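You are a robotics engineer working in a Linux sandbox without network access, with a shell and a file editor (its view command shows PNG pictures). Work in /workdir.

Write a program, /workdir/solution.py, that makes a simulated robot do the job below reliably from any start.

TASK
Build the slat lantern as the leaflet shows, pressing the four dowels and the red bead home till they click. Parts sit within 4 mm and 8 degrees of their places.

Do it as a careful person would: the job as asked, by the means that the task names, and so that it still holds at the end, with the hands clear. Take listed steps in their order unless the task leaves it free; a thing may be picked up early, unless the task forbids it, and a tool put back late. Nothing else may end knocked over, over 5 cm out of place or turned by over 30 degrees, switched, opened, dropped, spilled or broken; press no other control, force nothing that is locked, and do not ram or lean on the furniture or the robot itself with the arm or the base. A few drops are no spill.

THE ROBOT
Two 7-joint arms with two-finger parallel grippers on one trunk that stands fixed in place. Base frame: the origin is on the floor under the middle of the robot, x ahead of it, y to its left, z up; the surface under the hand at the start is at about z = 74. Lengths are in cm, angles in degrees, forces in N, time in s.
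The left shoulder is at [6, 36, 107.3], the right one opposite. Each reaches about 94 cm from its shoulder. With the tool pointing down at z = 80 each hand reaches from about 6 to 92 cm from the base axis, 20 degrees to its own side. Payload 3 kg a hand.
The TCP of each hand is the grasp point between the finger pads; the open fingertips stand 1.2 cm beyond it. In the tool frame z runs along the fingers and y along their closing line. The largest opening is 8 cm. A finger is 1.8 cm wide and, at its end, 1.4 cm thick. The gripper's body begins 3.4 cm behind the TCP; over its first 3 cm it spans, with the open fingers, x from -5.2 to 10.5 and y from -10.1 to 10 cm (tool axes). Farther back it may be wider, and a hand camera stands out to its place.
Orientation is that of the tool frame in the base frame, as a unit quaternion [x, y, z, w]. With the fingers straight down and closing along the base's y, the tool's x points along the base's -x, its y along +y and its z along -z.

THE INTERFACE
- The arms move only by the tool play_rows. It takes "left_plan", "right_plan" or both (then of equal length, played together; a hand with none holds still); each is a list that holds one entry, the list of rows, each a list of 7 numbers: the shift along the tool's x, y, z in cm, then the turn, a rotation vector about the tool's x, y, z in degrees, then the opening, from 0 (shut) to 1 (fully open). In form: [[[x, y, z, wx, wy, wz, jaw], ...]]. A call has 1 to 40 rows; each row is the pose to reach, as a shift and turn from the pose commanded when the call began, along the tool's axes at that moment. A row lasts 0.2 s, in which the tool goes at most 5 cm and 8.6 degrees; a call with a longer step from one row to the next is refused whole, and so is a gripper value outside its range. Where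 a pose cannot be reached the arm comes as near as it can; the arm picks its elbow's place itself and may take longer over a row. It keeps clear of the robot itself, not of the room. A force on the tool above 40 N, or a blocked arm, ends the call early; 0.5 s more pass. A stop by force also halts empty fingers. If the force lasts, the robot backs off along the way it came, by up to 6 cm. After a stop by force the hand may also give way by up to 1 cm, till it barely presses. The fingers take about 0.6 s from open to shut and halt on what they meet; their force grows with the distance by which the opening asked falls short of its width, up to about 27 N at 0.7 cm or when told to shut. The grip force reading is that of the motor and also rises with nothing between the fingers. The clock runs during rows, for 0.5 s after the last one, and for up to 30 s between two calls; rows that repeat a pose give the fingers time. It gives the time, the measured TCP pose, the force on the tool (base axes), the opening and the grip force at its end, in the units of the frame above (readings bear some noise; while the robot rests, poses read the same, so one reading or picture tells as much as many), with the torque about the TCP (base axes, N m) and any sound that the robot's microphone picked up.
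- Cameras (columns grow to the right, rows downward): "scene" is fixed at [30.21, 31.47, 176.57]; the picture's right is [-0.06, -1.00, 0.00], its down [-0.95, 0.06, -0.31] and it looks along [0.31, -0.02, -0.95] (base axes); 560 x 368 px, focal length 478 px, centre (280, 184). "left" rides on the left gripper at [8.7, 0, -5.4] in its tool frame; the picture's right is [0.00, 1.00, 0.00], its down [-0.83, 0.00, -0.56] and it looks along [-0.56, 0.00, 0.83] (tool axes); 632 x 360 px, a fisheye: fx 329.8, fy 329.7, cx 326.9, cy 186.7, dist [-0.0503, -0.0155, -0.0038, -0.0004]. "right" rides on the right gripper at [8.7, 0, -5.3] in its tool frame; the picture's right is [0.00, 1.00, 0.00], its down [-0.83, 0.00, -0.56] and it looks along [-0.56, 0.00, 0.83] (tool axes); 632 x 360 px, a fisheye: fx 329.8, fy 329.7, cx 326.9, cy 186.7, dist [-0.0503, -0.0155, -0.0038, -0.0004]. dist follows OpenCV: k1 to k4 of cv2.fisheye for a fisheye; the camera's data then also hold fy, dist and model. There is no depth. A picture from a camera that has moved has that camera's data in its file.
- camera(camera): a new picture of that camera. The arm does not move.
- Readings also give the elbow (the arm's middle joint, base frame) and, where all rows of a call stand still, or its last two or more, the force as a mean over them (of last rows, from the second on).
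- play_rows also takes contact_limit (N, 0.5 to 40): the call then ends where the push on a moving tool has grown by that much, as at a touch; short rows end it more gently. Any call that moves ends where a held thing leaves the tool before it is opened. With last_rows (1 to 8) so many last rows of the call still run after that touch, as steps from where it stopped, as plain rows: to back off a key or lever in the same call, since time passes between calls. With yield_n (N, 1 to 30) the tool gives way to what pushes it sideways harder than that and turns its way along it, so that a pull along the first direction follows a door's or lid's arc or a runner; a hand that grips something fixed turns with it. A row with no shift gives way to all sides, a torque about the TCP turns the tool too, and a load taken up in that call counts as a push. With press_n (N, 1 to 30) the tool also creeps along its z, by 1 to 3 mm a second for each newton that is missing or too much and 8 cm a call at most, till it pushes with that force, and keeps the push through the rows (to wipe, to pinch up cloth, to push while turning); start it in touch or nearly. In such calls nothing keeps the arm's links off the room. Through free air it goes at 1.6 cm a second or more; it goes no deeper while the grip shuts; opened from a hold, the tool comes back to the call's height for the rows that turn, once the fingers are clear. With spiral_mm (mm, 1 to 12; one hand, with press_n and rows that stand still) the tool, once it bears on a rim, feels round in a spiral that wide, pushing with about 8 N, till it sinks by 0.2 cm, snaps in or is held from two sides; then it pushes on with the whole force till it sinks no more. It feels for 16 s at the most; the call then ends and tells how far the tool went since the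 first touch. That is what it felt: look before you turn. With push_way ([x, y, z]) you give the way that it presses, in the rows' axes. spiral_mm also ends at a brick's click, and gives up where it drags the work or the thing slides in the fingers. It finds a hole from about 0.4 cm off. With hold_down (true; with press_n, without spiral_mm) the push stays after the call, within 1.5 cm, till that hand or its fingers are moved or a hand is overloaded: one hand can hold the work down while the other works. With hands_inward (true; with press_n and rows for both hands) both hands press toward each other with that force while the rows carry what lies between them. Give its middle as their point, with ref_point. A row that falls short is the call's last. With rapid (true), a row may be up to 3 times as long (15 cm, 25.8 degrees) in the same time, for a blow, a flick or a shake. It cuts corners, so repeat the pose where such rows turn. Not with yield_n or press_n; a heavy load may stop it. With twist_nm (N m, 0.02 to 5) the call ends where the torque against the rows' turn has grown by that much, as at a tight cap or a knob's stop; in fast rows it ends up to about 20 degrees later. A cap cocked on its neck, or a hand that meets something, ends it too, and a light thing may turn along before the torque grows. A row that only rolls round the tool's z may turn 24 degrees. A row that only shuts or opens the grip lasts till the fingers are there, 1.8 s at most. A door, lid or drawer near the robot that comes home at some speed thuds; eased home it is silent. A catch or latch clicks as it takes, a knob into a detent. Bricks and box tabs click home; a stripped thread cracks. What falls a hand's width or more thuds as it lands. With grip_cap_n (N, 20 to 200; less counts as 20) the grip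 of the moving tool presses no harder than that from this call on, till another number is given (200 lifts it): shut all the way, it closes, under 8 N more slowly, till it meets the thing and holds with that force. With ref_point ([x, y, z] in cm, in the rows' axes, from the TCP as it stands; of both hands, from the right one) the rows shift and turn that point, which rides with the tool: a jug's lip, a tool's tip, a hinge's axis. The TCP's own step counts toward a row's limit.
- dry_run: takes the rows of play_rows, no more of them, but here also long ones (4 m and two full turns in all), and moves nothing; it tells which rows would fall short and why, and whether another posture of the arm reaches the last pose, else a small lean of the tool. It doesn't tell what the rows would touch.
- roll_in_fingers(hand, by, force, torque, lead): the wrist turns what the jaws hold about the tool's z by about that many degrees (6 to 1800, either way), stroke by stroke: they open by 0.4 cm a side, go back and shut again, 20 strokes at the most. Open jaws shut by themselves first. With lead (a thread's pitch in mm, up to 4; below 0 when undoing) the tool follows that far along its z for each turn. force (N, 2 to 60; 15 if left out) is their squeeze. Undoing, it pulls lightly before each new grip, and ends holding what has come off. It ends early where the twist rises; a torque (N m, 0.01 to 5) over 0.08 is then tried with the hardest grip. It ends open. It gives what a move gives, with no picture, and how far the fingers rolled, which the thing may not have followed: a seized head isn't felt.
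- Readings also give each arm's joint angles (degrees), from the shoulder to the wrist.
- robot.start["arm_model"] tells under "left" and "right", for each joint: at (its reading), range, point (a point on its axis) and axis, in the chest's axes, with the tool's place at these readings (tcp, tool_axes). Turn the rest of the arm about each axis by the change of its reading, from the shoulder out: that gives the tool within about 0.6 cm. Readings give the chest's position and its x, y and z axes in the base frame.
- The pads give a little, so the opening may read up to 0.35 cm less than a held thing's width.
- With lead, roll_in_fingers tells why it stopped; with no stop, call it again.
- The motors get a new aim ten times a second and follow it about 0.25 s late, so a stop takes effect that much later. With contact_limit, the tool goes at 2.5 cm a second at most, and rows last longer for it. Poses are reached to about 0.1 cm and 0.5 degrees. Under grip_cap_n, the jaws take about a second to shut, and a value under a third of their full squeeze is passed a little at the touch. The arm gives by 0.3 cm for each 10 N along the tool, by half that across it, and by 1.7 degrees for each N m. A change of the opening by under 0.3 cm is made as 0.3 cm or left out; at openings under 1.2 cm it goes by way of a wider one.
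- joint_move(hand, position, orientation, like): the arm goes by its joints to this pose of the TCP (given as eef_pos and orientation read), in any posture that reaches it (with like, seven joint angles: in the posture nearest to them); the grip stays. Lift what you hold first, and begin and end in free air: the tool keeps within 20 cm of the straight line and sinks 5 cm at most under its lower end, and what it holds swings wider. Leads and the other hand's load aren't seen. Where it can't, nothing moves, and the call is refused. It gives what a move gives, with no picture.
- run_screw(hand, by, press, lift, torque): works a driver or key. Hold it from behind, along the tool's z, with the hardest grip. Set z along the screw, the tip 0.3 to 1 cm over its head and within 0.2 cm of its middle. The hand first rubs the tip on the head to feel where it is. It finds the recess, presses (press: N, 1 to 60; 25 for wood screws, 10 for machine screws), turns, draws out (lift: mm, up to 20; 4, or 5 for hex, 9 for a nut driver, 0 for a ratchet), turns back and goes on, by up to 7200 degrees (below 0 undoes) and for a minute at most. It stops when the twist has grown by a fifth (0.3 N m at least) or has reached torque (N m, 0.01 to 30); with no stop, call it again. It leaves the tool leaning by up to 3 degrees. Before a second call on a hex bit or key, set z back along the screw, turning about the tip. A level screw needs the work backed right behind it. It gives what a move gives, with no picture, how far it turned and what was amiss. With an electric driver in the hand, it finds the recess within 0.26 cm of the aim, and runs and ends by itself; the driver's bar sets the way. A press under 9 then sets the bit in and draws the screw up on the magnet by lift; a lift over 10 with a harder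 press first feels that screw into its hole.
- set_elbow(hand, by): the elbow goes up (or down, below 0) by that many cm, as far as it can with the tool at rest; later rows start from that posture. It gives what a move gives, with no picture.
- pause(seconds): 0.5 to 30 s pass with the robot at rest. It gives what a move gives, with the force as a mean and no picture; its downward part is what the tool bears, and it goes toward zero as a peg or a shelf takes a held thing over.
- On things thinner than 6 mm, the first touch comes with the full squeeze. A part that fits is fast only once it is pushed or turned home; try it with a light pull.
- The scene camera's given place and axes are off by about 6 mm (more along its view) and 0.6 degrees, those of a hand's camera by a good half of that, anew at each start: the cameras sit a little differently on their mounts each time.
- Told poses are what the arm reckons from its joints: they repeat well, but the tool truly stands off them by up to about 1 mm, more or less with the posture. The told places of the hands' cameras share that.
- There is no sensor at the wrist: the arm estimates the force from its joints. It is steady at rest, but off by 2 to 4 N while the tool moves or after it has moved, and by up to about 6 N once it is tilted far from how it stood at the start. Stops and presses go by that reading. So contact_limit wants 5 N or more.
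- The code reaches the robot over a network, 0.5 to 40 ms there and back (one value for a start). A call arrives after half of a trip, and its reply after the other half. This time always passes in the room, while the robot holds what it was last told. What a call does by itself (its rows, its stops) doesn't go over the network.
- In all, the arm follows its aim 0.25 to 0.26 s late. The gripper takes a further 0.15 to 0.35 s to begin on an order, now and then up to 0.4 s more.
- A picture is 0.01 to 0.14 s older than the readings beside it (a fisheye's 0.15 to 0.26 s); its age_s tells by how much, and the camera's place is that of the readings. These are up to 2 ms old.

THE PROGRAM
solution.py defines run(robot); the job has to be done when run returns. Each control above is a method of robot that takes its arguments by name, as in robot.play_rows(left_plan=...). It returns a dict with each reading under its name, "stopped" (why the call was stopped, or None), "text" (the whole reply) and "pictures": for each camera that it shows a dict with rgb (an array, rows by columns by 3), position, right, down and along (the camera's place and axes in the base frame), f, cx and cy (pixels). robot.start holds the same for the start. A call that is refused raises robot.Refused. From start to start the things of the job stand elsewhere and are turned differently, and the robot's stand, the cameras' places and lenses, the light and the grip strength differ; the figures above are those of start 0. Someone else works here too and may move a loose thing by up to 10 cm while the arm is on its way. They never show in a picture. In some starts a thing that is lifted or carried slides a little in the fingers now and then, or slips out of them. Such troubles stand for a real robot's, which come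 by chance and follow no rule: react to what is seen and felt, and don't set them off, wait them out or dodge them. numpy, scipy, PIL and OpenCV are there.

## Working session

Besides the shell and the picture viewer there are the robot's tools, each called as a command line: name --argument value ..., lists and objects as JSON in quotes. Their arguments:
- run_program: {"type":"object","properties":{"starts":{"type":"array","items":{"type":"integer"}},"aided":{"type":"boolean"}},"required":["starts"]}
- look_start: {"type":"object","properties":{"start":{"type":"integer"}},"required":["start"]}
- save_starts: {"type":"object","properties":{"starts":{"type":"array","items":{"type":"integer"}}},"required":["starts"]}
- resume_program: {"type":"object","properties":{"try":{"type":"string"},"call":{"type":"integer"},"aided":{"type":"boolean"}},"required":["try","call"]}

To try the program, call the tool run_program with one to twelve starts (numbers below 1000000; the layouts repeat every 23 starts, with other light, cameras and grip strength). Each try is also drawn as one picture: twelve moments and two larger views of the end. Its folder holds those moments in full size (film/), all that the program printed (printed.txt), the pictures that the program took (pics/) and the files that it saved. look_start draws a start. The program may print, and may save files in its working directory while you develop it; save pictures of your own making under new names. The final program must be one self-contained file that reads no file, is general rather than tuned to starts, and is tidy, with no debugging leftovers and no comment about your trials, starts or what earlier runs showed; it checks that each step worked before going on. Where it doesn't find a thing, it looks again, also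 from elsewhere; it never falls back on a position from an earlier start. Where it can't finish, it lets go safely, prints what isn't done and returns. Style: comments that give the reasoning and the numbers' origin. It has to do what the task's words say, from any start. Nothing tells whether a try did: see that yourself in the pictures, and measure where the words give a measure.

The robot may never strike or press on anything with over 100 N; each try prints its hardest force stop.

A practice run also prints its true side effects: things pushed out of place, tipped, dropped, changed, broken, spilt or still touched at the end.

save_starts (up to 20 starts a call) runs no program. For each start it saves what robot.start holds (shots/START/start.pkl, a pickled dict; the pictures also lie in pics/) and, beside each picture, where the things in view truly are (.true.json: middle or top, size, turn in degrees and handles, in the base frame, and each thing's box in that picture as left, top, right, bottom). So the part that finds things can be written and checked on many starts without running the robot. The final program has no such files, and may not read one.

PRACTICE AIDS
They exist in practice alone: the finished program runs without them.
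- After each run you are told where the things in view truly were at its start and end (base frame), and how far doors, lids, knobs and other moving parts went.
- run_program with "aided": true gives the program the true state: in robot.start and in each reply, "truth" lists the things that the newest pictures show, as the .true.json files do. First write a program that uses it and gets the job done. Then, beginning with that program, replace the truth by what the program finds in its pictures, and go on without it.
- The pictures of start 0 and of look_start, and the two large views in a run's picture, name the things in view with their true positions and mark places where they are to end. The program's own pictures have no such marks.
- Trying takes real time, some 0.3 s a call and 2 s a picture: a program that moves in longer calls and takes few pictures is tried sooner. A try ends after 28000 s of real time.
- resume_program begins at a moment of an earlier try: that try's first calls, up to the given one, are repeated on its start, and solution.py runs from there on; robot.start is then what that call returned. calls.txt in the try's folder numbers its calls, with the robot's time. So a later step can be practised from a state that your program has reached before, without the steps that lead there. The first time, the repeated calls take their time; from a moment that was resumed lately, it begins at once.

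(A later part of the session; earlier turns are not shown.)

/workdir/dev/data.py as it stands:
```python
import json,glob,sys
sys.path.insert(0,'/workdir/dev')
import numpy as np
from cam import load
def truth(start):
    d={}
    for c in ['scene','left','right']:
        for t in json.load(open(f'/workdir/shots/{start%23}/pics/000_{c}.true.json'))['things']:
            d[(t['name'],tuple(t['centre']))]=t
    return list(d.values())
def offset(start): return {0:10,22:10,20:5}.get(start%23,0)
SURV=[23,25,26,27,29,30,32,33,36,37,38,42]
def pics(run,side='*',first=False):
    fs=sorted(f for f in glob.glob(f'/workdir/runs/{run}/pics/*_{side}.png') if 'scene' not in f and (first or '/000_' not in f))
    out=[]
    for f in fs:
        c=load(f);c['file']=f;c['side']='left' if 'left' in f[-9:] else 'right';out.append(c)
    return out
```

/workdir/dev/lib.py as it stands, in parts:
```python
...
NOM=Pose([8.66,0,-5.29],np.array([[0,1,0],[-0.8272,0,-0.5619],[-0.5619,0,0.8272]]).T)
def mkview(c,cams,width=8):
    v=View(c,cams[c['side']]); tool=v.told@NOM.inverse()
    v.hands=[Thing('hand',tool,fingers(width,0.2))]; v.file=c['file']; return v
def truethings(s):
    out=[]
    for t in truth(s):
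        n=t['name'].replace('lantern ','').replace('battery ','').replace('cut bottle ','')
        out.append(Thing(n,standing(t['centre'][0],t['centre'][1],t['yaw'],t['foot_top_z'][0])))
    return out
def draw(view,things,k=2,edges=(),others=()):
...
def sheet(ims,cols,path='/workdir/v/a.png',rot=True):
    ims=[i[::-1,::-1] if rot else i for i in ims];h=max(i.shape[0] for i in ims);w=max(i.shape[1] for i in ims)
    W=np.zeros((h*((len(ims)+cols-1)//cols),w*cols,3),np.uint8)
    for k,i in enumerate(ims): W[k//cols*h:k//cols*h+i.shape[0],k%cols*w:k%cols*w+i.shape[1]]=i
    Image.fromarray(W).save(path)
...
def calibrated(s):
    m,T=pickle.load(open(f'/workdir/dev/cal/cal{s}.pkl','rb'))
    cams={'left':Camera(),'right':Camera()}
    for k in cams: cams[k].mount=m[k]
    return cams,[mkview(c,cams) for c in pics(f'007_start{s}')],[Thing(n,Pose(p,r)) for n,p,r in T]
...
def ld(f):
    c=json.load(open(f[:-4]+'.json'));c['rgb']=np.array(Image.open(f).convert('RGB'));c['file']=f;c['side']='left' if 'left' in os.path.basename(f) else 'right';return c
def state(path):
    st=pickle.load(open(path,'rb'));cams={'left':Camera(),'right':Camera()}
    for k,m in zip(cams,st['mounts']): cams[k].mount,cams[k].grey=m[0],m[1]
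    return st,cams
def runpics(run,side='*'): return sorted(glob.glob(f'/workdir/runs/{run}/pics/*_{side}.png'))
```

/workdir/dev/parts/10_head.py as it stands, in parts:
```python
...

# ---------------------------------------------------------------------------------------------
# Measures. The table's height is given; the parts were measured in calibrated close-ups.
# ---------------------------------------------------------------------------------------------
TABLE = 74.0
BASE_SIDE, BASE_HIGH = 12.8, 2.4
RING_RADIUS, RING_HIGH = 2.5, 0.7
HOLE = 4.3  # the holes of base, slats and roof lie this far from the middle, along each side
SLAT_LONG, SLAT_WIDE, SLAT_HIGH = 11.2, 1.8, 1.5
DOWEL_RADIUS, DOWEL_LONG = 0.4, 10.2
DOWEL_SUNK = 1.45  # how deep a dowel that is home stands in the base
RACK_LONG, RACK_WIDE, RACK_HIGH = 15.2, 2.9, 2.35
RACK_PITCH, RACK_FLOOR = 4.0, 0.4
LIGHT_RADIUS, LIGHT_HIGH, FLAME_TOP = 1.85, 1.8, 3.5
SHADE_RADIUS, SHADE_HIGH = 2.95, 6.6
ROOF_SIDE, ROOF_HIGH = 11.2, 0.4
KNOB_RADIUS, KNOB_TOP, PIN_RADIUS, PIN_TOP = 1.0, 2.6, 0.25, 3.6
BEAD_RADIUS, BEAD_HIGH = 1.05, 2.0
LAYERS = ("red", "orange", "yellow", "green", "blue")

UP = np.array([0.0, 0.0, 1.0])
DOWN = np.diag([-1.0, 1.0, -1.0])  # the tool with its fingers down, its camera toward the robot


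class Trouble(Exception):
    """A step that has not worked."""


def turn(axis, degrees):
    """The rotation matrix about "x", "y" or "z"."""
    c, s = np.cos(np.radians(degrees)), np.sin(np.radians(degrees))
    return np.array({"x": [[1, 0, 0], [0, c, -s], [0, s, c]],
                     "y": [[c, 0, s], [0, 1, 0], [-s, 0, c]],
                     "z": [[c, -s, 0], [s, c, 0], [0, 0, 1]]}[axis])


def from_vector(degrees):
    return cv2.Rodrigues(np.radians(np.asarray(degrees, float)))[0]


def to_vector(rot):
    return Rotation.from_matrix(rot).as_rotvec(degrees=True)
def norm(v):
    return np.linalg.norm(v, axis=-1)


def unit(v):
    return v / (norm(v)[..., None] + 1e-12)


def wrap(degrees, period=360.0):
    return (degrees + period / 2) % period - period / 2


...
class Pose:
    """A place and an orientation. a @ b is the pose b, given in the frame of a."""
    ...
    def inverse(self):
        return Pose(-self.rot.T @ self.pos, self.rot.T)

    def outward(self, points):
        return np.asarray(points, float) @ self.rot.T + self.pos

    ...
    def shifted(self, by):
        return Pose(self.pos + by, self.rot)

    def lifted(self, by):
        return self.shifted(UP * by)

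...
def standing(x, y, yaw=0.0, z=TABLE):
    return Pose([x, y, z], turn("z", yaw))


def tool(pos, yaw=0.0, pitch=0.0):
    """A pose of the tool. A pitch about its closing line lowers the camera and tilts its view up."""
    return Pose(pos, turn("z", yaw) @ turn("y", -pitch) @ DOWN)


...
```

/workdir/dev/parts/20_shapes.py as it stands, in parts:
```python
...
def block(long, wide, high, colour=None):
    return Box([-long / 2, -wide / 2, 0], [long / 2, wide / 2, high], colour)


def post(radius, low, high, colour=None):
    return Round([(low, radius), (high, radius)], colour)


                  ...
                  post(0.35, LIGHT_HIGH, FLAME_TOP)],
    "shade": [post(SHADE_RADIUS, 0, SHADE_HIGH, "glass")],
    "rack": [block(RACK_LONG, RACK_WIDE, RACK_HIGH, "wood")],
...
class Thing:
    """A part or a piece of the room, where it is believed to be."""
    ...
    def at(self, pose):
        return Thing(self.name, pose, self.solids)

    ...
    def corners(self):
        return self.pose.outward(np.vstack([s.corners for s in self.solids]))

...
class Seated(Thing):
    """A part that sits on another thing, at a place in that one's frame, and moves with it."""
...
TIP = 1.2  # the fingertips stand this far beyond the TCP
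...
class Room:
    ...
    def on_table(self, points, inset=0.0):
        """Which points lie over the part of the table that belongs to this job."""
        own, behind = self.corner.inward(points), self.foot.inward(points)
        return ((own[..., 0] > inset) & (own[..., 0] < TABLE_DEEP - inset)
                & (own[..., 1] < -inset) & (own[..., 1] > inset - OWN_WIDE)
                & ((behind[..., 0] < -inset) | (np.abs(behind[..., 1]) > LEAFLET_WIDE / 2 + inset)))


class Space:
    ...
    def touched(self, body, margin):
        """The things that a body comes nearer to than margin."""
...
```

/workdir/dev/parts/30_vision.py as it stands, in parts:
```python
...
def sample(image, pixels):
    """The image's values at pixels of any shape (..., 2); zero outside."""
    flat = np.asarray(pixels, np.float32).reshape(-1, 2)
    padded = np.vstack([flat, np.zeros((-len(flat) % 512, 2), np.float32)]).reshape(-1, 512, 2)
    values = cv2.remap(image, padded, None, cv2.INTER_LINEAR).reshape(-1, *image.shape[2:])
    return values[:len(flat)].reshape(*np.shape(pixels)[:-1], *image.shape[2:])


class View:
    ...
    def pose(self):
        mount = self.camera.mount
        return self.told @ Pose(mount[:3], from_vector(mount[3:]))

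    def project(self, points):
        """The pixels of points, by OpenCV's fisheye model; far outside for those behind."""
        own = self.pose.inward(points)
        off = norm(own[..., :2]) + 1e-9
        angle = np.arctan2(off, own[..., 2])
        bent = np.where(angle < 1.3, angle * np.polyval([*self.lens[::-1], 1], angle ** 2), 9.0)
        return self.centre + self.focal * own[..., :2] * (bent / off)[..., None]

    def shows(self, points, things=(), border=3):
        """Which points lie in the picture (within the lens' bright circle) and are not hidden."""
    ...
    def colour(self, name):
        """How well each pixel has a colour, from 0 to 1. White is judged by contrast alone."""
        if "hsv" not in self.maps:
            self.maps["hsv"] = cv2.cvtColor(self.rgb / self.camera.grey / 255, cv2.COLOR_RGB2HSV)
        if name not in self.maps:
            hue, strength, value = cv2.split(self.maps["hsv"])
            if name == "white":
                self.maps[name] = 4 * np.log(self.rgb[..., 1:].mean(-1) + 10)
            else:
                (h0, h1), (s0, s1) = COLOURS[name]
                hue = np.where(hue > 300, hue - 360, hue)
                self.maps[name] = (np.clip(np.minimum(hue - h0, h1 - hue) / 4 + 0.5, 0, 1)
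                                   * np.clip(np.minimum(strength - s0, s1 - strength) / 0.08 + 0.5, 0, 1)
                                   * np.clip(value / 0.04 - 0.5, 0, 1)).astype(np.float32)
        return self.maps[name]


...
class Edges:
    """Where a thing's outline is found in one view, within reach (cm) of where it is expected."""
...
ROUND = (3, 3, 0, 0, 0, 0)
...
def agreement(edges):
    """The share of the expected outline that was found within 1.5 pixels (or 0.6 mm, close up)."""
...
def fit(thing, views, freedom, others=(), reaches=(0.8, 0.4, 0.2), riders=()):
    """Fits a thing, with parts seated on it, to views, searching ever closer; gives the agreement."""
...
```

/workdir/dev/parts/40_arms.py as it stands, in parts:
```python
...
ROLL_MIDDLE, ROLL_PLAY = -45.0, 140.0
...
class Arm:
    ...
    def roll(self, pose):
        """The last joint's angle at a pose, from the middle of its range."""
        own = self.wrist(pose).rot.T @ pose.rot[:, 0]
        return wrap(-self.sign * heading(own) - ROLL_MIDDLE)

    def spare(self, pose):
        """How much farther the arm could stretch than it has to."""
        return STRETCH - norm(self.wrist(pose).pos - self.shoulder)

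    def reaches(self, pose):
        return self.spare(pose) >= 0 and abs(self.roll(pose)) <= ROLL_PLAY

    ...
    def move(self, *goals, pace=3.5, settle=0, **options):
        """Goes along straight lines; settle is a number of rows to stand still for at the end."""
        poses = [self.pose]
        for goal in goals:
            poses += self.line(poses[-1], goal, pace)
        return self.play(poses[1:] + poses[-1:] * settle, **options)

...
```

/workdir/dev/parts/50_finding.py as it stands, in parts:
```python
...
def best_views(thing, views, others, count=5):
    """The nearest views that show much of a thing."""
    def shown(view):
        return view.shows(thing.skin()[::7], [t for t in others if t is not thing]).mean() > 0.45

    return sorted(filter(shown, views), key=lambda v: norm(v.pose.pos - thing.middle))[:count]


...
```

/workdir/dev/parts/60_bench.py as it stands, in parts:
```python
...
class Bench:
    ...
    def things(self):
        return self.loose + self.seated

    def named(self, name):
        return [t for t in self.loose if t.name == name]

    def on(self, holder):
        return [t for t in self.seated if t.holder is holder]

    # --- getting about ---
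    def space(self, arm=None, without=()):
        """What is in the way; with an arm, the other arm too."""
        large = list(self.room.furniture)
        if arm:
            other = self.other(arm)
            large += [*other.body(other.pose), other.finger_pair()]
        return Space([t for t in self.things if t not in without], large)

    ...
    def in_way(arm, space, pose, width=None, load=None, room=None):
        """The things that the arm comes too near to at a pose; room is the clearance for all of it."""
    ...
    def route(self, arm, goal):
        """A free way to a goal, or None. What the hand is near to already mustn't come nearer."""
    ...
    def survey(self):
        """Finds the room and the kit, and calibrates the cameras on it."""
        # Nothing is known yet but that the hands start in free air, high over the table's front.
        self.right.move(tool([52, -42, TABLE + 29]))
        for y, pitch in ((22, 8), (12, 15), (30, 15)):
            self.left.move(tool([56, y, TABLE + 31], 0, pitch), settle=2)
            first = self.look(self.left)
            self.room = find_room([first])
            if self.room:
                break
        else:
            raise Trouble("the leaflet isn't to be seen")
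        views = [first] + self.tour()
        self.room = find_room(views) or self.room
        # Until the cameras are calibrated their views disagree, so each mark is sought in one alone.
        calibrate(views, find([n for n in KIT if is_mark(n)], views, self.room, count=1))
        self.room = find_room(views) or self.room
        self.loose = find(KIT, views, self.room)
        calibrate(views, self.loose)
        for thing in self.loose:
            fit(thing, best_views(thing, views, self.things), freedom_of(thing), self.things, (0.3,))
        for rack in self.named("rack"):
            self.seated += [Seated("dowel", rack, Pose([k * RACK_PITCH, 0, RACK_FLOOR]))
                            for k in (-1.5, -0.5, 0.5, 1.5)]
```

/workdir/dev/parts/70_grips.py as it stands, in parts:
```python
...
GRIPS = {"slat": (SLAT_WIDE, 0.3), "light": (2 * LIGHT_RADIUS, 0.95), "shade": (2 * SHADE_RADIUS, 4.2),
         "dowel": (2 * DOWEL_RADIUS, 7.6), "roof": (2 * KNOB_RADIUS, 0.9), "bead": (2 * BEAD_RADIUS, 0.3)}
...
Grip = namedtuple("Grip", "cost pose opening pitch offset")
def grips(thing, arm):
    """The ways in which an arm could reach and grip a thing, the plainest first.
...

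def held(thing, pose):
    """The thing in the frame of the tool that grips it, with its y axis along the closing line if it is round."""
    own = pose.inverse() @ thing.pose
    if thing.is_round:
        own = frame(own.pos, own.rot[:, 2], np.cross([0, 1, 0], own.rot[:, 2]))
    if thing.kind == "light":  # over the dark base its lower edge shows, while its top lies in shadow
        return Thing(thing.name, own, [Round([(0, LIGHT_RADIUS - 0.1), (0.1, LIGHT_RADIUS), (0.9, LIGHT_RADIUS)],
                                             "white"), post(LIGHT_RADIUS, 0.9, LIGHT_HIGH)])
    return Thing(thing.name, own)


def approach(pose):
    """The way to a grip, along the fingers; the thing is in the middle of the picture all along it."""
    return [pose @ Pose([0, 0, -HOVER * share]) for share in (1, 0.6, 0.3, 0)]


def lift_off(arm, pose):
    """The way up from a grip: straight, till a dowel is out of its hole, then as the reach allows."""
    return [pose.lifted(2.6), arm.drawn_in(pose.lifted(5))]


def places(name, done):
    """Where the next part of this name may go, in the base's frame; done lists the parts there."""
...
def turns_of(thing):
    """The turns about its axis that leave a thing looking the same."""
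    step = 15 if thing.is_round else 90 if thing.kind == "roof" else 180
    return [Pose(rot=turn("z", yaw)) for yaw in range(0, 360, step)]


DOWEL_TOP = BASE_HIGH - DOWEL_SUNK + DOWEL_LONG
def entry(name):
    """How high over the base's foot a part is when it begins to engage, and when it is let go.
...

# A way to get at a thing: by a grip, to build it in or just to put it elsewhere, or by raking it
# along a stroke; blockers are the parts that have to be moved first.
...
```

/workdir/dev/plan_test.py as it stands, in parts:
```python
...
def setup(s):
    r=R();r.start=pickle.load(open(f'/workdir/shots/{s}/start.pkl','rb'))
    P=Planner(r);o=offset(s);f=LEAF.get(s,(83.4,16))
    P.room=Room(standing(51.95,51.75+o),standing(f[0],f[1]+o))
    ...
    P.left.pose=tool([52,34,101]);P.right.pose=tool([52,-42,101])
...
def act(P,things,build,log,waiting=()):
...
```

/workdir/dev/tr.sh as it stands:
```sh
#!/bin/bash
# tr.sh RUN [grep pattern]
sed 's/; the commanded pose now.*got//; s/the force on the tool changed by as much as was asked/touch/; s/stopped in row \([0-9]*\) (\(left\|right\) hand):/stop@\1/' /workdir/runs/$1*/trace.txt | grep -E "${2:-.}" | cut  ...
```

View /workdir/v/a.png

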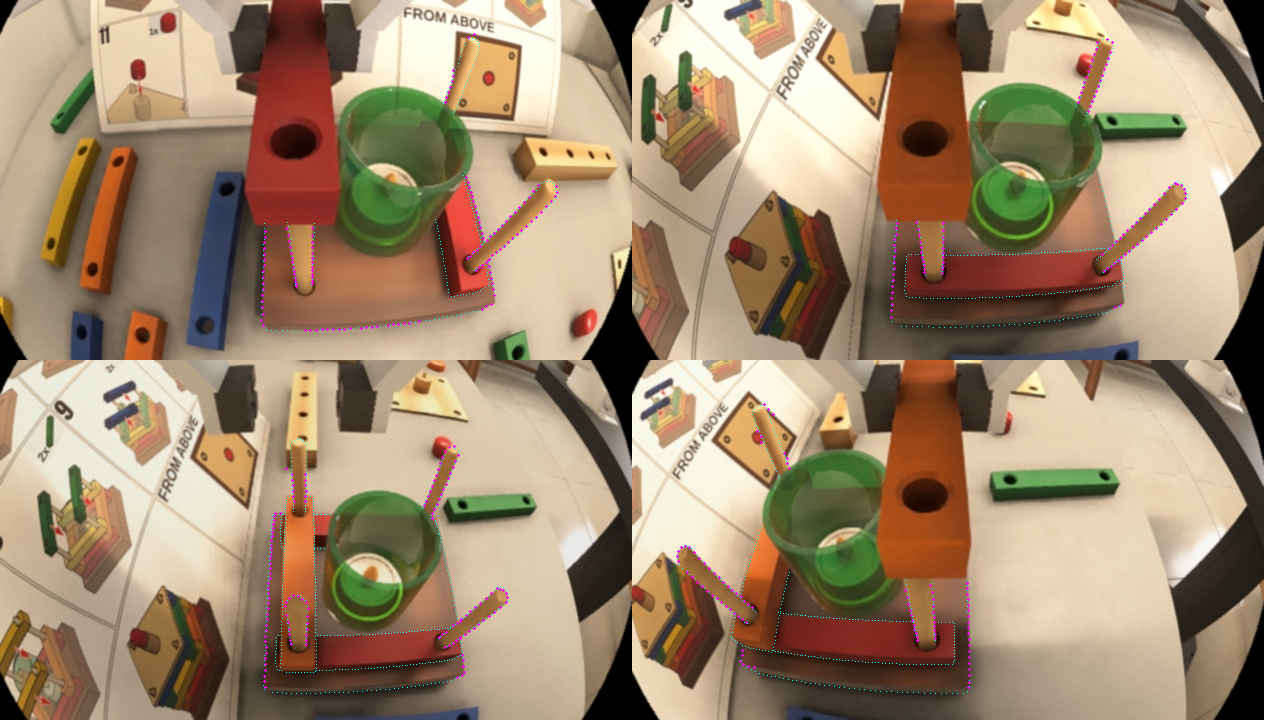

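```bash
cd /workdir
python3 - <<'E'
p='dev/parts/30_vision.py';s=open(p).read()
s=s.replace('''        """How well each pixel has a colour, from 0 to 1. White is judged by contrast alone."""''','''        """How well each pixel has a colour, from 0 to 1. White and the glass's tint go by contrast alone."""''')
s=s.replace('''            else:
                (h0, h1)''','''            elif name == "tint":
                self.maps[name] = 3.5 * np.log((self.rgb[..., 1] + 10) / (self.rgb[..., 0] + 10))
            else:
                (h0, h1)''')
open(p,'w').write(s)
E
cat > /tmp/a.py <<'E'
exec(open('/workdir/dev/lib.py').read())
st,cams=state('/workdir/runs/008_start9/state0025.pkl')
F=runpics('011_start9','left');ims=[]
for f in F[4:9]:
  v=mkview(ld(f),cams,5.9);T=v.told@NOM.inverse();out=[]
  for col in ('glass','tint'):
    t=Thing('shade',T@Pose([0,0,5.35],DOWN),[post(SHADE_RADIUS,0,SHADE_HIGH,col)])
    e=Edges(t,v,.3);a0=agreement([e])
    if col=='tint':ims.append(draw(v,[t],1,[e])[100:,150:500])
    a=fit(t,[v],(1,.1,1,.6,8,0),[],(1,.5,.25,.15));out.append(f'{a0:.2f} {a:.2f} {T.inverse().outward(t.pose.pos).round(2)} {T.inverse().outward(t.pose.outward([0,0,6.6])).round(2)}')
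  print(out)
sheet(ims[:4],4)
for s in SURV:
    cams,V,T=calibrated(s);sh=[t for t in T if t.name=='shade'][0];tr=[t for t in truethings(s) if t.name=='shade'][0];out=[]
    for col in ('glass','tint'):
        t=Thing('shade',sh.pose,[post(SHADE_RADIUS,0,SHADE_HIGH,col)]);O=[x for x in T if x is not sh]
        a=fit(t,best_views(t,V,O),ROUND,O);out.append(f'{a:.2f} {(t.pose.pos-tr.pose.pos)[:2].round(2)}')
    base=[t for t in T if t.name=='base'][0];tb=[t for t in truethings(s) if t.name=='base'][0]
    g=np.mgrid[-5.6:5.7:.4,-5.6:5.7:.4,0:1].transpose(1,2,3,0)[:,:,0]+[0,0,BASE_HIGH];en=np.zeros(2)
    for v in best_views(base,V,T,3):
        P=base.pose.outward(g);w=sample(v.colour('white'),v.project(P));ok=(norm(g[...,:2])>3.2)&(np.abs(np.abs(g[...,:2])-HOLE).max(-1)>.9)&v.shows(P.reshape(-1,3),[x for x in T if x is not base]).reshape(w.shape)
        w=np.where(ok,w,np.nan);en+=[np.nanmedian(np.abs(np.diff(w,2,axis=k))) for k in (0,1)]
    print(s,out,'grain x' if en[0]<en[1] else 'grain y',(en[1]/en[0]).round(2),round(wrap(base.pose.yaw-tb.pose.yaw,180)))
E
python3 /tmp/a.py
```

```text
['0.11 0.37 [-1.15  0.01  6.81] [-0.16  0.    0.29]', '0.28 0.77 [-0.23 -0.    5.49] [-0.11  0.02 -1.11]']
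['0.09 0.31 [-0.95  0.14  7.17] [-1.63 -0.09  0.61]', '0.35 0.67 [-0.14  0.03  5.35] [-0.08  0.02 -1.25]']
['0.09 0.26 [-1.21  0.15  6.93] [-0.22  0.03  0.41]', '0.35 0.79 [-0.16  0.02  5.41] [-0.12  0.03 -1.19]']
['0.09 0.29 [-0.88  0.02  7.15] [-1.78 -0.03  0.61]', '0.38 0.73 [-0.16  0.03  5.39] [-0.08  0.03 -1.21]']
['0.08 0.00 [-6.2   0.28 12.63] [-5.32  0.35  6.09]', '0.18 0.79 [-0.19  0.04  5.4 ] [-0.1   0.02 -1.2 ]']
23 ['0.43 [ 0.06 -0.04]', '0.46 [ 0.06 -0.03]'] grain x 1.47 0
25 ['0.58 [-0.02  0.1 ]', '0.69 [-0.01  0.1 ]'] grain x 1.53 0
26 ['0.69 [-0.12  0.13]', '0.72 [-0.12  0.13]'] grain x 1.51 1
27 ['0.52 [-0.25  0.01]', '0.55 [-0.25  0.01]'] grain x 1.12 0
29 ['0.77 [-0.02 -0.  ]', '0.73 [-0.01 -0.02]'] grain x 1.36 0
30 ['0.60 [-0.25 -0.13]', '0.62 [-0.25 -0.13]'] grain x 1.22 -1
32 ['0.64 [0.03 0.13]', '0.65 [0.03 0.14]'] grain x 1.11 0
33 ['0.58 [ 0.05 -0.05]', '0.64 [ 0.07 -0.04]'] grain x 1.19 0
36 ['0.46 [ 0.01 -0.2 ]', '0.49 [ 0.02 -0.21]'] grain x 1.4 0
37 ['0.67 [-0.02 -0.11]', '0.72 [-0.   -0.11]'] grain x 1.11 0
38 ['0.56 [ 0.08 -0.03]', '0.58 [ 0.08 -0.03]'] grain x 1.22 0
42 ['0.69 [ 0.01 -0.12]', '0.69 [ 0.01 -0.11]'] grain x 1.18 0
```

View /workdir/v/a.png

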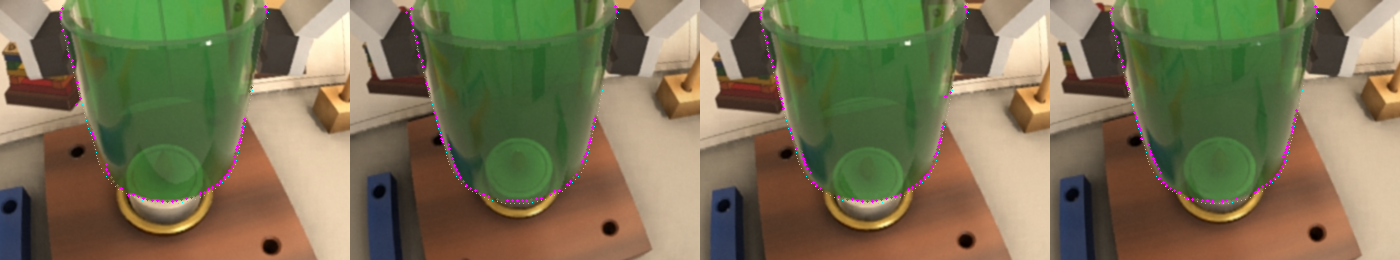

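```bash
cd /workdir && python3 - <<'E'
p='dev/parts/10_head.py';s=open(p).read()
s=s.replace("SHADE_RADIUS, SHADE_HIGH = 2.95, 6.6","SHADE_RADIUS, SHADE_HIGH = 2.9, 6.6")
open(p,'w').write(s)
p='dev/parts/20_shapes.py';s=open(p).read()
s=s.replace('''post(SHADE_RADIUS, 0, SHADE_HIGH, "glass")''','''post(SHADE_RADIUS, 0, SHADE_HIGH, "tint")''')
open(p,'w').write(s)

p='dev/parts/50_finding.py';s=open(p).read()
s+='''

def along_grain(base, views, others):
    """The base's pose with its x axis along the grain, where the brightness varies least."""
    spots = np.mgrid[-5.6:5.7:0.4, -5.6:5.7:0.4, 0:1].transpose(1, 2, 3, 0)[:, :, 0]
    bare = (norm(spots) > RING_RADIUS + 0.7) & (np.abs(np.abs(spots[..., :2]) - HOLE).max(-1) > 0.9)
    points, streaks = base.pose.outward(spots + UP * BASE_HIGH), np.zeros(2)
    for view in best_views(base, views, others, 3):
        seen = bare & view.shows(points.reshape(-1, 3), [t for t in others if t is not base]).reshape(bare.shape)
        white = np.where(seen, sample(view.colour("white"), view.project(points)), np.nan)
        streaks += [np.nanmedian(np.abs(w[4:] - 2 * w[2:-2] + w[:-4])) for w in (white, white.T)]
    return base.pose @ Pose(rot=turn("z", 90 * np.argmin(streaks)))
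'''
open(p,'w').write(s)

p='dev/parts/70_grips.py';s=open(p).read()
a=s.index("# A way to get at a thing")
s=s[:a].rstrip()+"\n"
s=s.replace('''def held(thing, pose):''','''def touches(thing, arm):
    """The ways to put the shut fingertips on top of a flat part, in order to slide it.

    The hand is 20 cm wide along its closing line but thin across it, so that it gets to a slat that
    lies too near to the wall to be gripped.
    """
    if thing.kind == "slat":
        spots = [(x, 0, SLAT_HIGH) for x in (0, -2.5, 2.5, -4.5, 4.5)]
    else:
        spots = [(x, y, ROOF_HIGH) for x, y in ((-4, 0), (4, 0), (0, -4), (0, 4))]
    found = []
    for spot, yaw, pitch in itertools.product(spots, range(0, 360, 15), (0, -8, 8, -16, 16, -28, 28, 40)):
        lengthwise = thing.kind == "slat" and abs(wrap(yaw, 180)) > 45
        if lengthwise and abs(pitch) > 16:  # the fingertips' edge alone would let the slat roll over
            continue
        pose = tool(thing.pose.outward(spot), thing.pose.yaw + yaw, pitch) @ Pose([-0.9 * np.sign(pitch), 0, -TIP])
        if arm.reaches(pose):
            cost = abs(pitch) / 12 + abs(spot[0]) / 4 + abs(wrap(yaw, 90)) / 30
            found.append(Grip(cost, pose, 0.0, pitch, spot[0]))
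    return sorted(found, key=lambda grip: grip.cost)


def held(thing, pose):''')
open(p,'w').write(s)

open('dev/parts/75_plan.py','w').write('''# ---------------------------------------------------------------------------------------------
# Planning
# ---------------------------------------------------------------------------------------------
# A way to get at a thing. Its action is to "build" it in, to "shift" it to a free spot or to "slide"
# it by a stroke; blockers are the parts that have to be moved first.
Option = namedtuple("Option", "cost arm thing action grip stroke blockers")


class Planner(Bench):
    """Chooses grips, places and what to move first."""

    @property
    def base(self):
        return self.named("base")[0]

    def lantern(self):
        """The room that the finished lantern takes."""
        return Thing("lantern", self.base.pose, [block(SLAT_LONG, SLAT_LONG, DOWEL_TOP)])

    def movable(self, things):
        return all(t in self.loose and t.kind in GRIPS for t in things)

    def blockers(self, arm, space, poses, width):
        """The parts in the way of these poses, or None if something is that can't be moved."""
        found = set()
        for pose in poses:
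            found |= self.in_way(arm, space, pose, width)
            if arm.spare(pose) < -0.5 or not self.movable(found):
                return None
        return found

    def best_place(self, arm, load, room=None):
        """The place on the lantern, turned as suits the hand, where a load can go; or None."""
        space, (engage, release) = self.space(), entry(load.name)
        opening = GRIPS[load.kind][0] + 0.8
        # The far places come first, so that the hand never has to lean over what it has built.
        spots = sorted(places(load.name, self.on(self.base)),
                       key=lambda s: -norm(self.base.pose.outward(s.pos) - arm.shoulder))
        for spot in spots:
            ends = [(spot @ t, self.base.pose @ spot @ t @ load.pose.inverse()) for t in turns_of(load)]
            for place, end in sorted(ends, key=lambda e: abs(arm.roll(e[1]) + ROLL_MIDDLE)):
                poses = [end.lifted(z - place.pos[2]) for z in (release, engage + 1.5)]
                if all(arm.reaches(p) and not self.in_way(arm, space, p, opening, room=room) for p in poses):
                    return place
        return None

    def free_spot(self, arm, load):
        """A pose on the table where a load is out of the way and easy for the left hand to take."""
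        space = self.space(also=[self.lantern()])
        spots = itertools.product(range(4, 29, 2), range(-68, -19, 2), (0, -90, 90, 180))
        for x, y, yaw in sorted(spots, key=lambda s: abs(s[0] - 10) + abs(s[1] + 40) / 2 + abs(s[2]) / 12):
            laid = load.at(self.room.corner @ standing(x, y, yaw, 0))
            end = laid.pose @ load.pose.inverse()
            if not self.room.on_table(laid.corners(), 0.8).all() or not arm.reaches(end):
                continue
            if space.touched(laid, 2.4) - {self.room.table}:  # leaves room for a finger beside it
                continue
            if self.blockers(arm, space, approach(end), GRIPS[load.kind][0] + 1) != set():
                continue
            if any(self.blockers(self.left, space, approach(g.pose), g.opening) == set()
                   for g in grips(laid, self.left)[:9] if g.cost < 2.5):
                return laid.pose
        return None

    def grip_options(self, thing, arm, action):
        """The options by a grip, up to the first that nothing is in the way of."""
        space, can_end, tried = self.space(), {}, []
        for grip in grips(thing, arm):
            if action == "build" and (abs(grip.offset) > 2 or grip.cost > 7):
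                continue
            poses = approach(grip.pose)[::-1] + lift_off(arm, grip.pose)
            blockers = self.blockers(arm, space, poses, grip.opening)
            if blockers is None or thing in blockers or any(b <= blockers for b in tried):
                continue
            load = held(thing, grip.pose)
            key = (grip.pitch, round(load.pose.pos[0], 1))
            if key not in can_end:
                can_end[key] = self.best_place(arm, load) if action == "build" else self.free_spot(arm, load)
            if can_end[key]:
                tried.append(blockers)
                yield Option(grip.cost + 5 * (action != "build"), arm, thing, action, grip, None, blockers)
                if not blockers:
                    return

    def strokes(self, thing, arm):
        """Strokes that take a flat part to where it can be gripped, each with the parts in its way."""
        rest = self.space(without=[thing], also=[self.lantern()])
        for way in ((0, -1), (-1, -1), (-1, 0), (-1, 1), (0, 1)):
            way, swept, tried = unit(np.array([*way, 0])), set(), []
            for length in np.arange(1, 16):
                end = thing.at(thing.pose.shifted(way * length))
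                swept |= rest.touched(end, 0.4) - {self.room.table}
                if not self.movable(swept) or not self.room.on_table(end.corners()).all():
                    break
                # A part may lag behind the fingers, so a grip has to be free a little earlier, too.
                for grip in [g for g in grips(end, arm) if g.cost < 5][:40]:
                    poses = [grip.pose, grip.pose.shifted(-0.6 * way), approach(grip.pose)[0]]
                    blockers = self.blockers(arm, rest, poses, grip.opening)
                    if blockers is not None and not any(b <= swept | blockers for b in tried):
                        tried.append(swept | blockers)
                        yield way * length, swept | blockers
                if any(b <= swept for b in tried):
                    break

    def slide_options(self, thing, arm):
        """The options by sliding, for a slat or the roof."""
        rest = self.space(without=[thing])
        starts = ((grip, self.blockers(arm, rest, approach(grip.pose)[::-1], 0)) for grip in touches(thing, arm))
        starts = [start for start in starts if start[1] is not None][:30]
        for stroke, in_front in self.strokes(thing, arm) if starts else ():
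            for grip, above in starts:
                poses = [grip.pose.shifted(stroke * share) for share in (0.25, 0.5, 0.75, 1.1)]
                along = self.blockers(arm, rest, poses + [poses[-1].lifted(4)], 0)
                if along is not None and all(arm.reaches(p) for p in poses):
                    yield Option(5 + grip.cost + norm(stroke) / 4, arm, thing, "slide", grip, stroke,
                                 in_front | above | along)
                    if above | along <= in_front:
                        break

    def options(self, things, build):
        """The options for some things, the best first. The plain ones spare the search for others."""
        arms = (self.left, self.right)
        loose = [t for t in things if t in self.loose]
        searches = [
            (o for t in things if build for o in self.grip_options(t, self.left, "build")),
            (o for t in things if t not in loose for o in self.grip_options(t, self.right, "build")),
            *((o for t in loose for o in self.grip_options(t, arm, "shift")) for arm in arms[:1]),
            *((o for t in loose for o in self.grip_options(t, arm, "shift")) for arm in arms[1:]),
            (o for t in loose if t.kind in ("slat", "roof") for arm in arms for o in self.slide_options(t, arm))]
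        found = []
        for search in searches:
            found += search
            if any(not o.blockers for o in found):
                break
        return sorted(found, key=lambda o: o.cost + 8 * len(o.blockers))

    def first_move(self, things, build, waiting=frozenset(), known=None):
        """What to do first in order to get at one of the things, or None.

        waiting are the things that wait for these to be moved; known keeps the options found.
        """
        known = {} if known is None else known
        key = (tuple(things), build)
        if key not in known:
            known[key] = self.options(things, build)
        for option in known[key]:
            if not option.blockers:
                return option
            if option.blockers & waiting or len(waiting) >= 3:
                continue
            moves = [self.first_move([b], False, waiting | {option.thing}, known) for b in option.blockers]
            if all(moves):
                return min(moves, key=lambda move: move.cost)
        return None

    def hemmed_in(self, thing):
        """Whether a part lies so near to the base that the growing lantern would bar every grip."""
        if norm(thing.pose.pos - self.base.pose.pos) > 20 or thing.kind not in ("slat", "roof", "bead"):
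            return False
        space = self.space(without=self.seated, also=[self.lantern()])
        return all(self.blockers(self.left, space, approach(g.pose), g.opening) is None
                   for g in grips(thing, self.left) if g.cost < 5)
''')
p='dev/parts/75_plan.py';s=open(p).read()
s=s.replace('''            *((o for t in loose for o in self.grip_options(t, arm, "shift")) for arm in arms[:1]),
            *((o for t in loose for o in self.grip_options(t, arm, "shift")) for arm in arms[1:]),
''','''            (o for t in loose for o in self.grip_options(t, self.left, "shift")),
            (o for t in loose for o in self.grip_options(t, self.right, "shift")),
''')
open(p,'w').write(s)

p='dev/parts/60_bench.py';s=open(p).read()
s=s.replace('''    def space(self, arm=None, without=()):
        """What is in the way; with an arm, the other arm too."""
        large = list(self.room.furniture)''','''    def space(self, arm=None, without=(), also=()):
        """What is in the way; with an arm, the other arm too."""
        large = [*self.room.furniture, *also]''')
s=s.replace('''        for rack in self.named("rack"):
''','''        for base in self.named("base"):
            base.pose = along_grain(base, views, self.things)
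        for rack in self.named("rack"):
''')
open(p,'w').write(s)
E
cat dev/plan_test.py
```

```text
import sys,time; sys.path.insert(0,'/workdir/dev')
from lib import *
class R: pass
LEAF={3:(84,19.2),14:(84,17.3)}
def setup(s):
    r=R();r.start=pickle.load(open(f'/workdir/shots/{s}/start.pkl','rb'))
    P=Planner(r);o=offset(s);f=LEAF.get(s,(83.4,16))
    P.room=Room(standing(51.95,51.75+o),standing(f[0],f[1]+o))
    P.loose=[t for t in truethings(s) if t.name!='dowel'];rack=Thing('rack',standing(79.5,-6.5+o,90));P.loose.append(rack)
    P.seated=[Seated('dowel',rack,Pose([k*4,0,.4])) for k in(-1.5,-.5,.5,1.5)]
    P.left.pose=tool([52,34,101]);P.right.pose=tool([52,-42,101])
    return P
def act(P,things,build,log,waiting=()):
    o=P.choose(things,build,waiting)
    if o is None: log.append(f'NONE({things[0].name}@{things[0].pose.pos[:2].round(1)})');raise Trouble
    if o.blockers:
        b=min(o.blockers,key=lambda t:t.pose.pos[1]);log.append('[');act(P,[b],False,log,[*waiting,o.thing]);log.append(']');return False
    t=o.thing;tag=f'{t.name[0]+t.name.split()[-1][0]}{"R" if o.arm is P.right else ""}'+(f'p{o.grip.pitch}' if o.grip.pitch else '')+(f'o{o.grip.offset}' if o.grip.offset else '')
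    o.arm.width=o.grip.opening
    if not P.route(o.arm,approach(o.grip.pose)[0]): tag+='!noroute'
    if o.action=='rake':
        t.pose=t.pose.shifted(o.stroke-unit(o.stroke)*.35);log.append(f'RAKE{norm(o.stroke):.0f}:{tag}');return False
    load=held(t,o.grip.pose);o.arm.width=GRIPS[t.kind][0]
    (P.loose if t in P.loose else P.seated).remove(t)
    keep=o.arm.pose;o.arm.pose=lift_off(o.arm,o.grip.pose)[-1];o.arm.load=load
    try:
        if o.action=='shift':
            p=P.free_spot(o.arm,load)
            if p is None: log.append('NOSPOT:'+tag);raise Trouble
            if not P.route(o.arm,(p@load.pose.inverse()).lifted(2)): tag+='!nocarry'
            t.pose=p;P.loose.append(t);log.append('SHIFT:'+tag);return False
        pl=P.best_place(o.arm,P.space(),load)
        if not P.route(o.arm,(P.base.pose@pl@load.pose.inverse()).lifted(entry(t.name)[0]+1.0-pl.pos[2])): tag+='!nocarry'
        P.seated.append(Seated(t.name,P.base,pl));log.append(tag);return True
    finally: o.arm.pose=keep;o.arm.load=None
if __name__=='__main__':
  for s in [int(a) for a in sys.argv[1:]]:
    P=setup(s);log=[];t0=time.time()
    for name in ['tea light','shade']+['dowel']*4+[c+' slat' for c in LAYERS for _ in(0,1)]+['roof']:
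        try:
            for k in range(12):
                T=[t for t in P.things if t.name==name and t not in P.on(P.base)]
                if act(P,T,True,log): break
            else: log.append('LOOP');break
        except Trouble: break
    print(s,f'{time.time()-t0:.0f}s',' '.join(log),flush=True)
```

```bash
cd /workdir && python3 - <<'E'
s=open('dev/plan_test.py').read()
s=s[:s.index("def act(")]
s=s.replace("    P.left.pose=","    for c in SURV:\n        if c%23==s: P.loose+=[Thing(n,Pose(p,r)) for n,p,r in pickle.load(open(f'/workdir/dev/cal/cal{c}.pkl','rb'))[1] if n=='bead']\n    P.left.pose=")
s+='''def act(P,things,build,log):
    o=P.first_move(things,build)
    if o is None: log.append(f'NONE({things[0].name}@{[tuple(t.pose.pos[:2].round(1).tolist()) for t in things]})');raise Trouble
    t=o.thing;tag=f'{t.name[0]+t.name.split()[-1][0]}{"R" if o.arm is P.right else ""}'+(f'p{o.grip.pitch}' if o.grip.pitch else '')+(f'o{o.grip.offset}' if o.grip.offset else '')
    o.arm.width=o.grip.opening
    if not P.route(o.arm,approach(o.grip.pose)[0]): tag+='!noroute'
    if o.action=='slide':
        t.pose=t.pose.shifted(o.stroke);log.append(f'SLIDE{o.stroke[:2].round().astype(int)}:{tag}');return False
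    load=held(t,o.grip.pose);o.arm.width=GRIPS[t.kind][0]
    (P.loose if t in P.loose else P.seated).remove(t)
    keep=o.arm.pose;o.arm.pose=lift_off(o.arm,o.grip.pose)[-1];o.arm.load=load
    try:
        if o.action=='shift':
            p=P.free_spot(o.arm,load)
            if not P.route(o.arm,(p@load.pose.inverse()).lifted(2)): tag+='!nocarry'
            t.pose=p;P.loose.append(t);log.append('SHIFT:'+tag);return False
        pl=P.best_place(o.arm,load)
        if not P.route(o.arm,(P.base.pose@pl@load.pose.inverse()).lifted(entry(t.name)[0]+0.8-pl.pos[2])): tag+='!nocarry'
        P.seated.append(Seated(t.name,P.base,pl));log.append(tag if tag[2:] else '.');return True
    finally: o.arm.pose=keep;o.arm.load=None
if __name__=='__main__':
  for s in [int(a) for a in sys.argv[1:]]:
    P=setup(s);log=[];t0=time.time()
    for k in range(8):
        H=[t for t in P.loose if P.hemmed_in(t)]
        if not H: break
        log.append('hem')
        try: act(P,H,False,log)
        except Trouble: break
    for name in ['tea light','shade']+['dowel']*4+[c+' slat' for c in LAYERS for _ in(0,1)]+['roof','bead']:
        try:
            for k in range(12):
                T=[t for t in P.things if t.name==name and t not in P.on(P.base)]
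                if not T or act(P,T,True,log): break
            else: log.append('LOOP');break
        except Trouble:
            if name!='tea light': break
            P.loose.remove(T[0])
    print(s,f'{time.time()-t0:.0f}s',' '.join(log),flush=True)
'''
open('dev/plan_test.py','w').write(s)
E
(OMP_NUM_THREADS=1 python3 dev/plan_test.py $(seq 0 2 22) > /tmp/p0.txt 2>&1 &  OMP_NUM_THREADS=1 python3 dev/plan_test.py $(seq 1 2 21) > /tmp/p1.txt 2>&1; wait); sort -n /tmp/p0.txt /tmp/p1.txt
```

```text
Still running in the background as job /tmp/bash_jobs.1000/4150aeb33624 (pid 3674).
```

```bash
sort -n /tmp/p0.txt /tmp/p1.txt
```

```text
1 110s hem SHIFT:bs hem SLIDE[0 2]:os . . ddp12 ddp20 ddp28 ddp36 . SLIDE[ 0 -2]:gs SHIFT:gs SLIDE[ 0 -6]:rsp16 . . . . SLIDE[ 0 -4]:ysp8o4.5 . . . . . .
3 27s hem SHIFT:bs . . ddp12 ddp20 ddp28 ddp36 . . . . SLIDE[-4 -4]:ys yso-1 SLIDE[ 0 -5]:ysp16o4.5 ysp-4 . . . . .
5 51s tlp20 . ddp12 ddp20 ddp28 ddp36 . SHIFT:gs SLIDE[ 0 -5]:rs . . SLIDE[ 0 -1]:os . . SLIDE[ 0 -3]:ysp16 ysp-12 . . . bsp-44o-1 .
7 277s hem SLIDE[0 3]:rs hem SHIFT:ss hem SHIFT:bs . . ddp12 ddp20 ddp28 ddp36 rso1 SHIFT:gs SLIDE[ 0 -4]:rs . . osp-4 . . . . . . .
9 29s hem SLIDE[-9  0]:bs . . ddp12 ddp20 ddp28 ddp36 . SLIDE[ 0 -5]:rs . . . . ysp-20 . SLIDE[-1 -1]:gsp8o4.5 SHIFT:gsp4o4 . . . .
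11 30s hem SHIFT:os hem SHIFT:bsp-4 . . ddp12 ddp20 ddp28 ddp36 rsp-20 SHIFT:gs SLIDE[ 0 -3]:rs . . . . NONE(yellow slat@[(61.6, 48.9)])
```

```bash
kill -- -$(cat /tmp/bash_jobs.1000/4150aeb33624/pid); cd /workdir; OMP_NUM_THREADS=1 timeout 500 python3 -m cProfile -o /tmp/prof dev/plan_test.py 1; python3 -c "
import pstats;pstats.Stats('/tmp/prof').sort_stats('cumtime').print_stats(26)" | tail -30 | cut -c1-130
```

```text
1 138s hem SHIFT:bs hem SLIDE[0 2]:os . . ddp12 ddp20 ddp28 ddp36 . SLIDE[ 0 -2]:gs SHIFT:gs SLIDE[ 0 -6]:rsp16 . . . . SLIDE[ 0 -4]:ysp8o4.5 . . . . . .

   ncalls  tottime  percall  cumtime  percall filename:lineno(function)
    415/1    0.003    0.000  138.405  138.405 {built-in method builtins.exec}
        1    0.001    0.001  138.405  138.405 dev/plan_test.py:1(<module>)
       23    0.002    0.000  135.272    5.881 dev/plan_test.py:15(act)
    25/23    0.000    0.000  129.607    5.635 /workdir/dev/parts/75_plan.py:137(first_move)
       25    0.001    0.000  129.607    5.184 /workdir/dev/parts/75_plan.py:120(options)
   151413   10.903    0.000   98.005    0.001 /workdir/dev/parts/20_shapes.py:226(touched)
       78    0.023    0.000   75.896    0.973 /workdir/dev/parts/75_plan.py:65(grip_options)
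       12    0.000    0.000   69.462    5.789 /workdir/dev/parts/75_plan.py:127(<genexpr>)
    22293    0.111    0.000   66.113    0.003 /workdir/dev/parts/60_bench.py:47(in_way)
    14981    0.044    0.000   62.488    0.004 /workdir/dev/parts/75_plan.py:23(blockers)
  2547317    2.896    0.000   61.702    0.000 /workdir/dev/parts/20_shapes.py:123(distance)
       96    0.469    0.005   57.264    0.596 /workdir/dev/parts/75_plan.py:47(free_spot)
       21    0.001    0.000   53.709    2.558 /workdir/dev/parts/75_plan.py:129(<genexpr>)
       27    0.002    0.000   53.708    1.989 /workdir/dev/parts/75_plan.py:105(slide_options)
  2664867   13.020    0.000   43.210    0.000 /workdir/dev/parts/20_shapes.py:12(distance)
       21    0.051    0.002   38.264    1.822 /workdir/dev/parts/75_plan.py:85(strokes)
 10091440   36.385    0.000   36.385    0.000 {method 'reduce' of 'numpy.ufunc' objects}
   383017    0.784    0.000   24.063    0.000 /workdir/dev/parts/40_arms.py:38(wrist)
  3956210    2.411    0.000   22.880    0.000 /workdir/dev/parts/10_head.py:67(norm)
   405371    1.679    0.000   21.754    0.000 /workdir/dev/parts/10_head.py:132(frame)
   169371    0.130    0.000   20.461    0.000 /workdir/dev/parts/40_arms.py:52(reaches)
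   228309    0.274    0.000   15.849    0.000 /workdir/dev/parts/40_arms.py:48(spare)
     3277    0.009    0.000   14.005    0.004 /workdir/dev/parts/75_plan.py:108(<genexpr>)
  2674389    0.862    0.000   13.541    0.000 {method 'max' of 'numpy.ndarray' objects}
```

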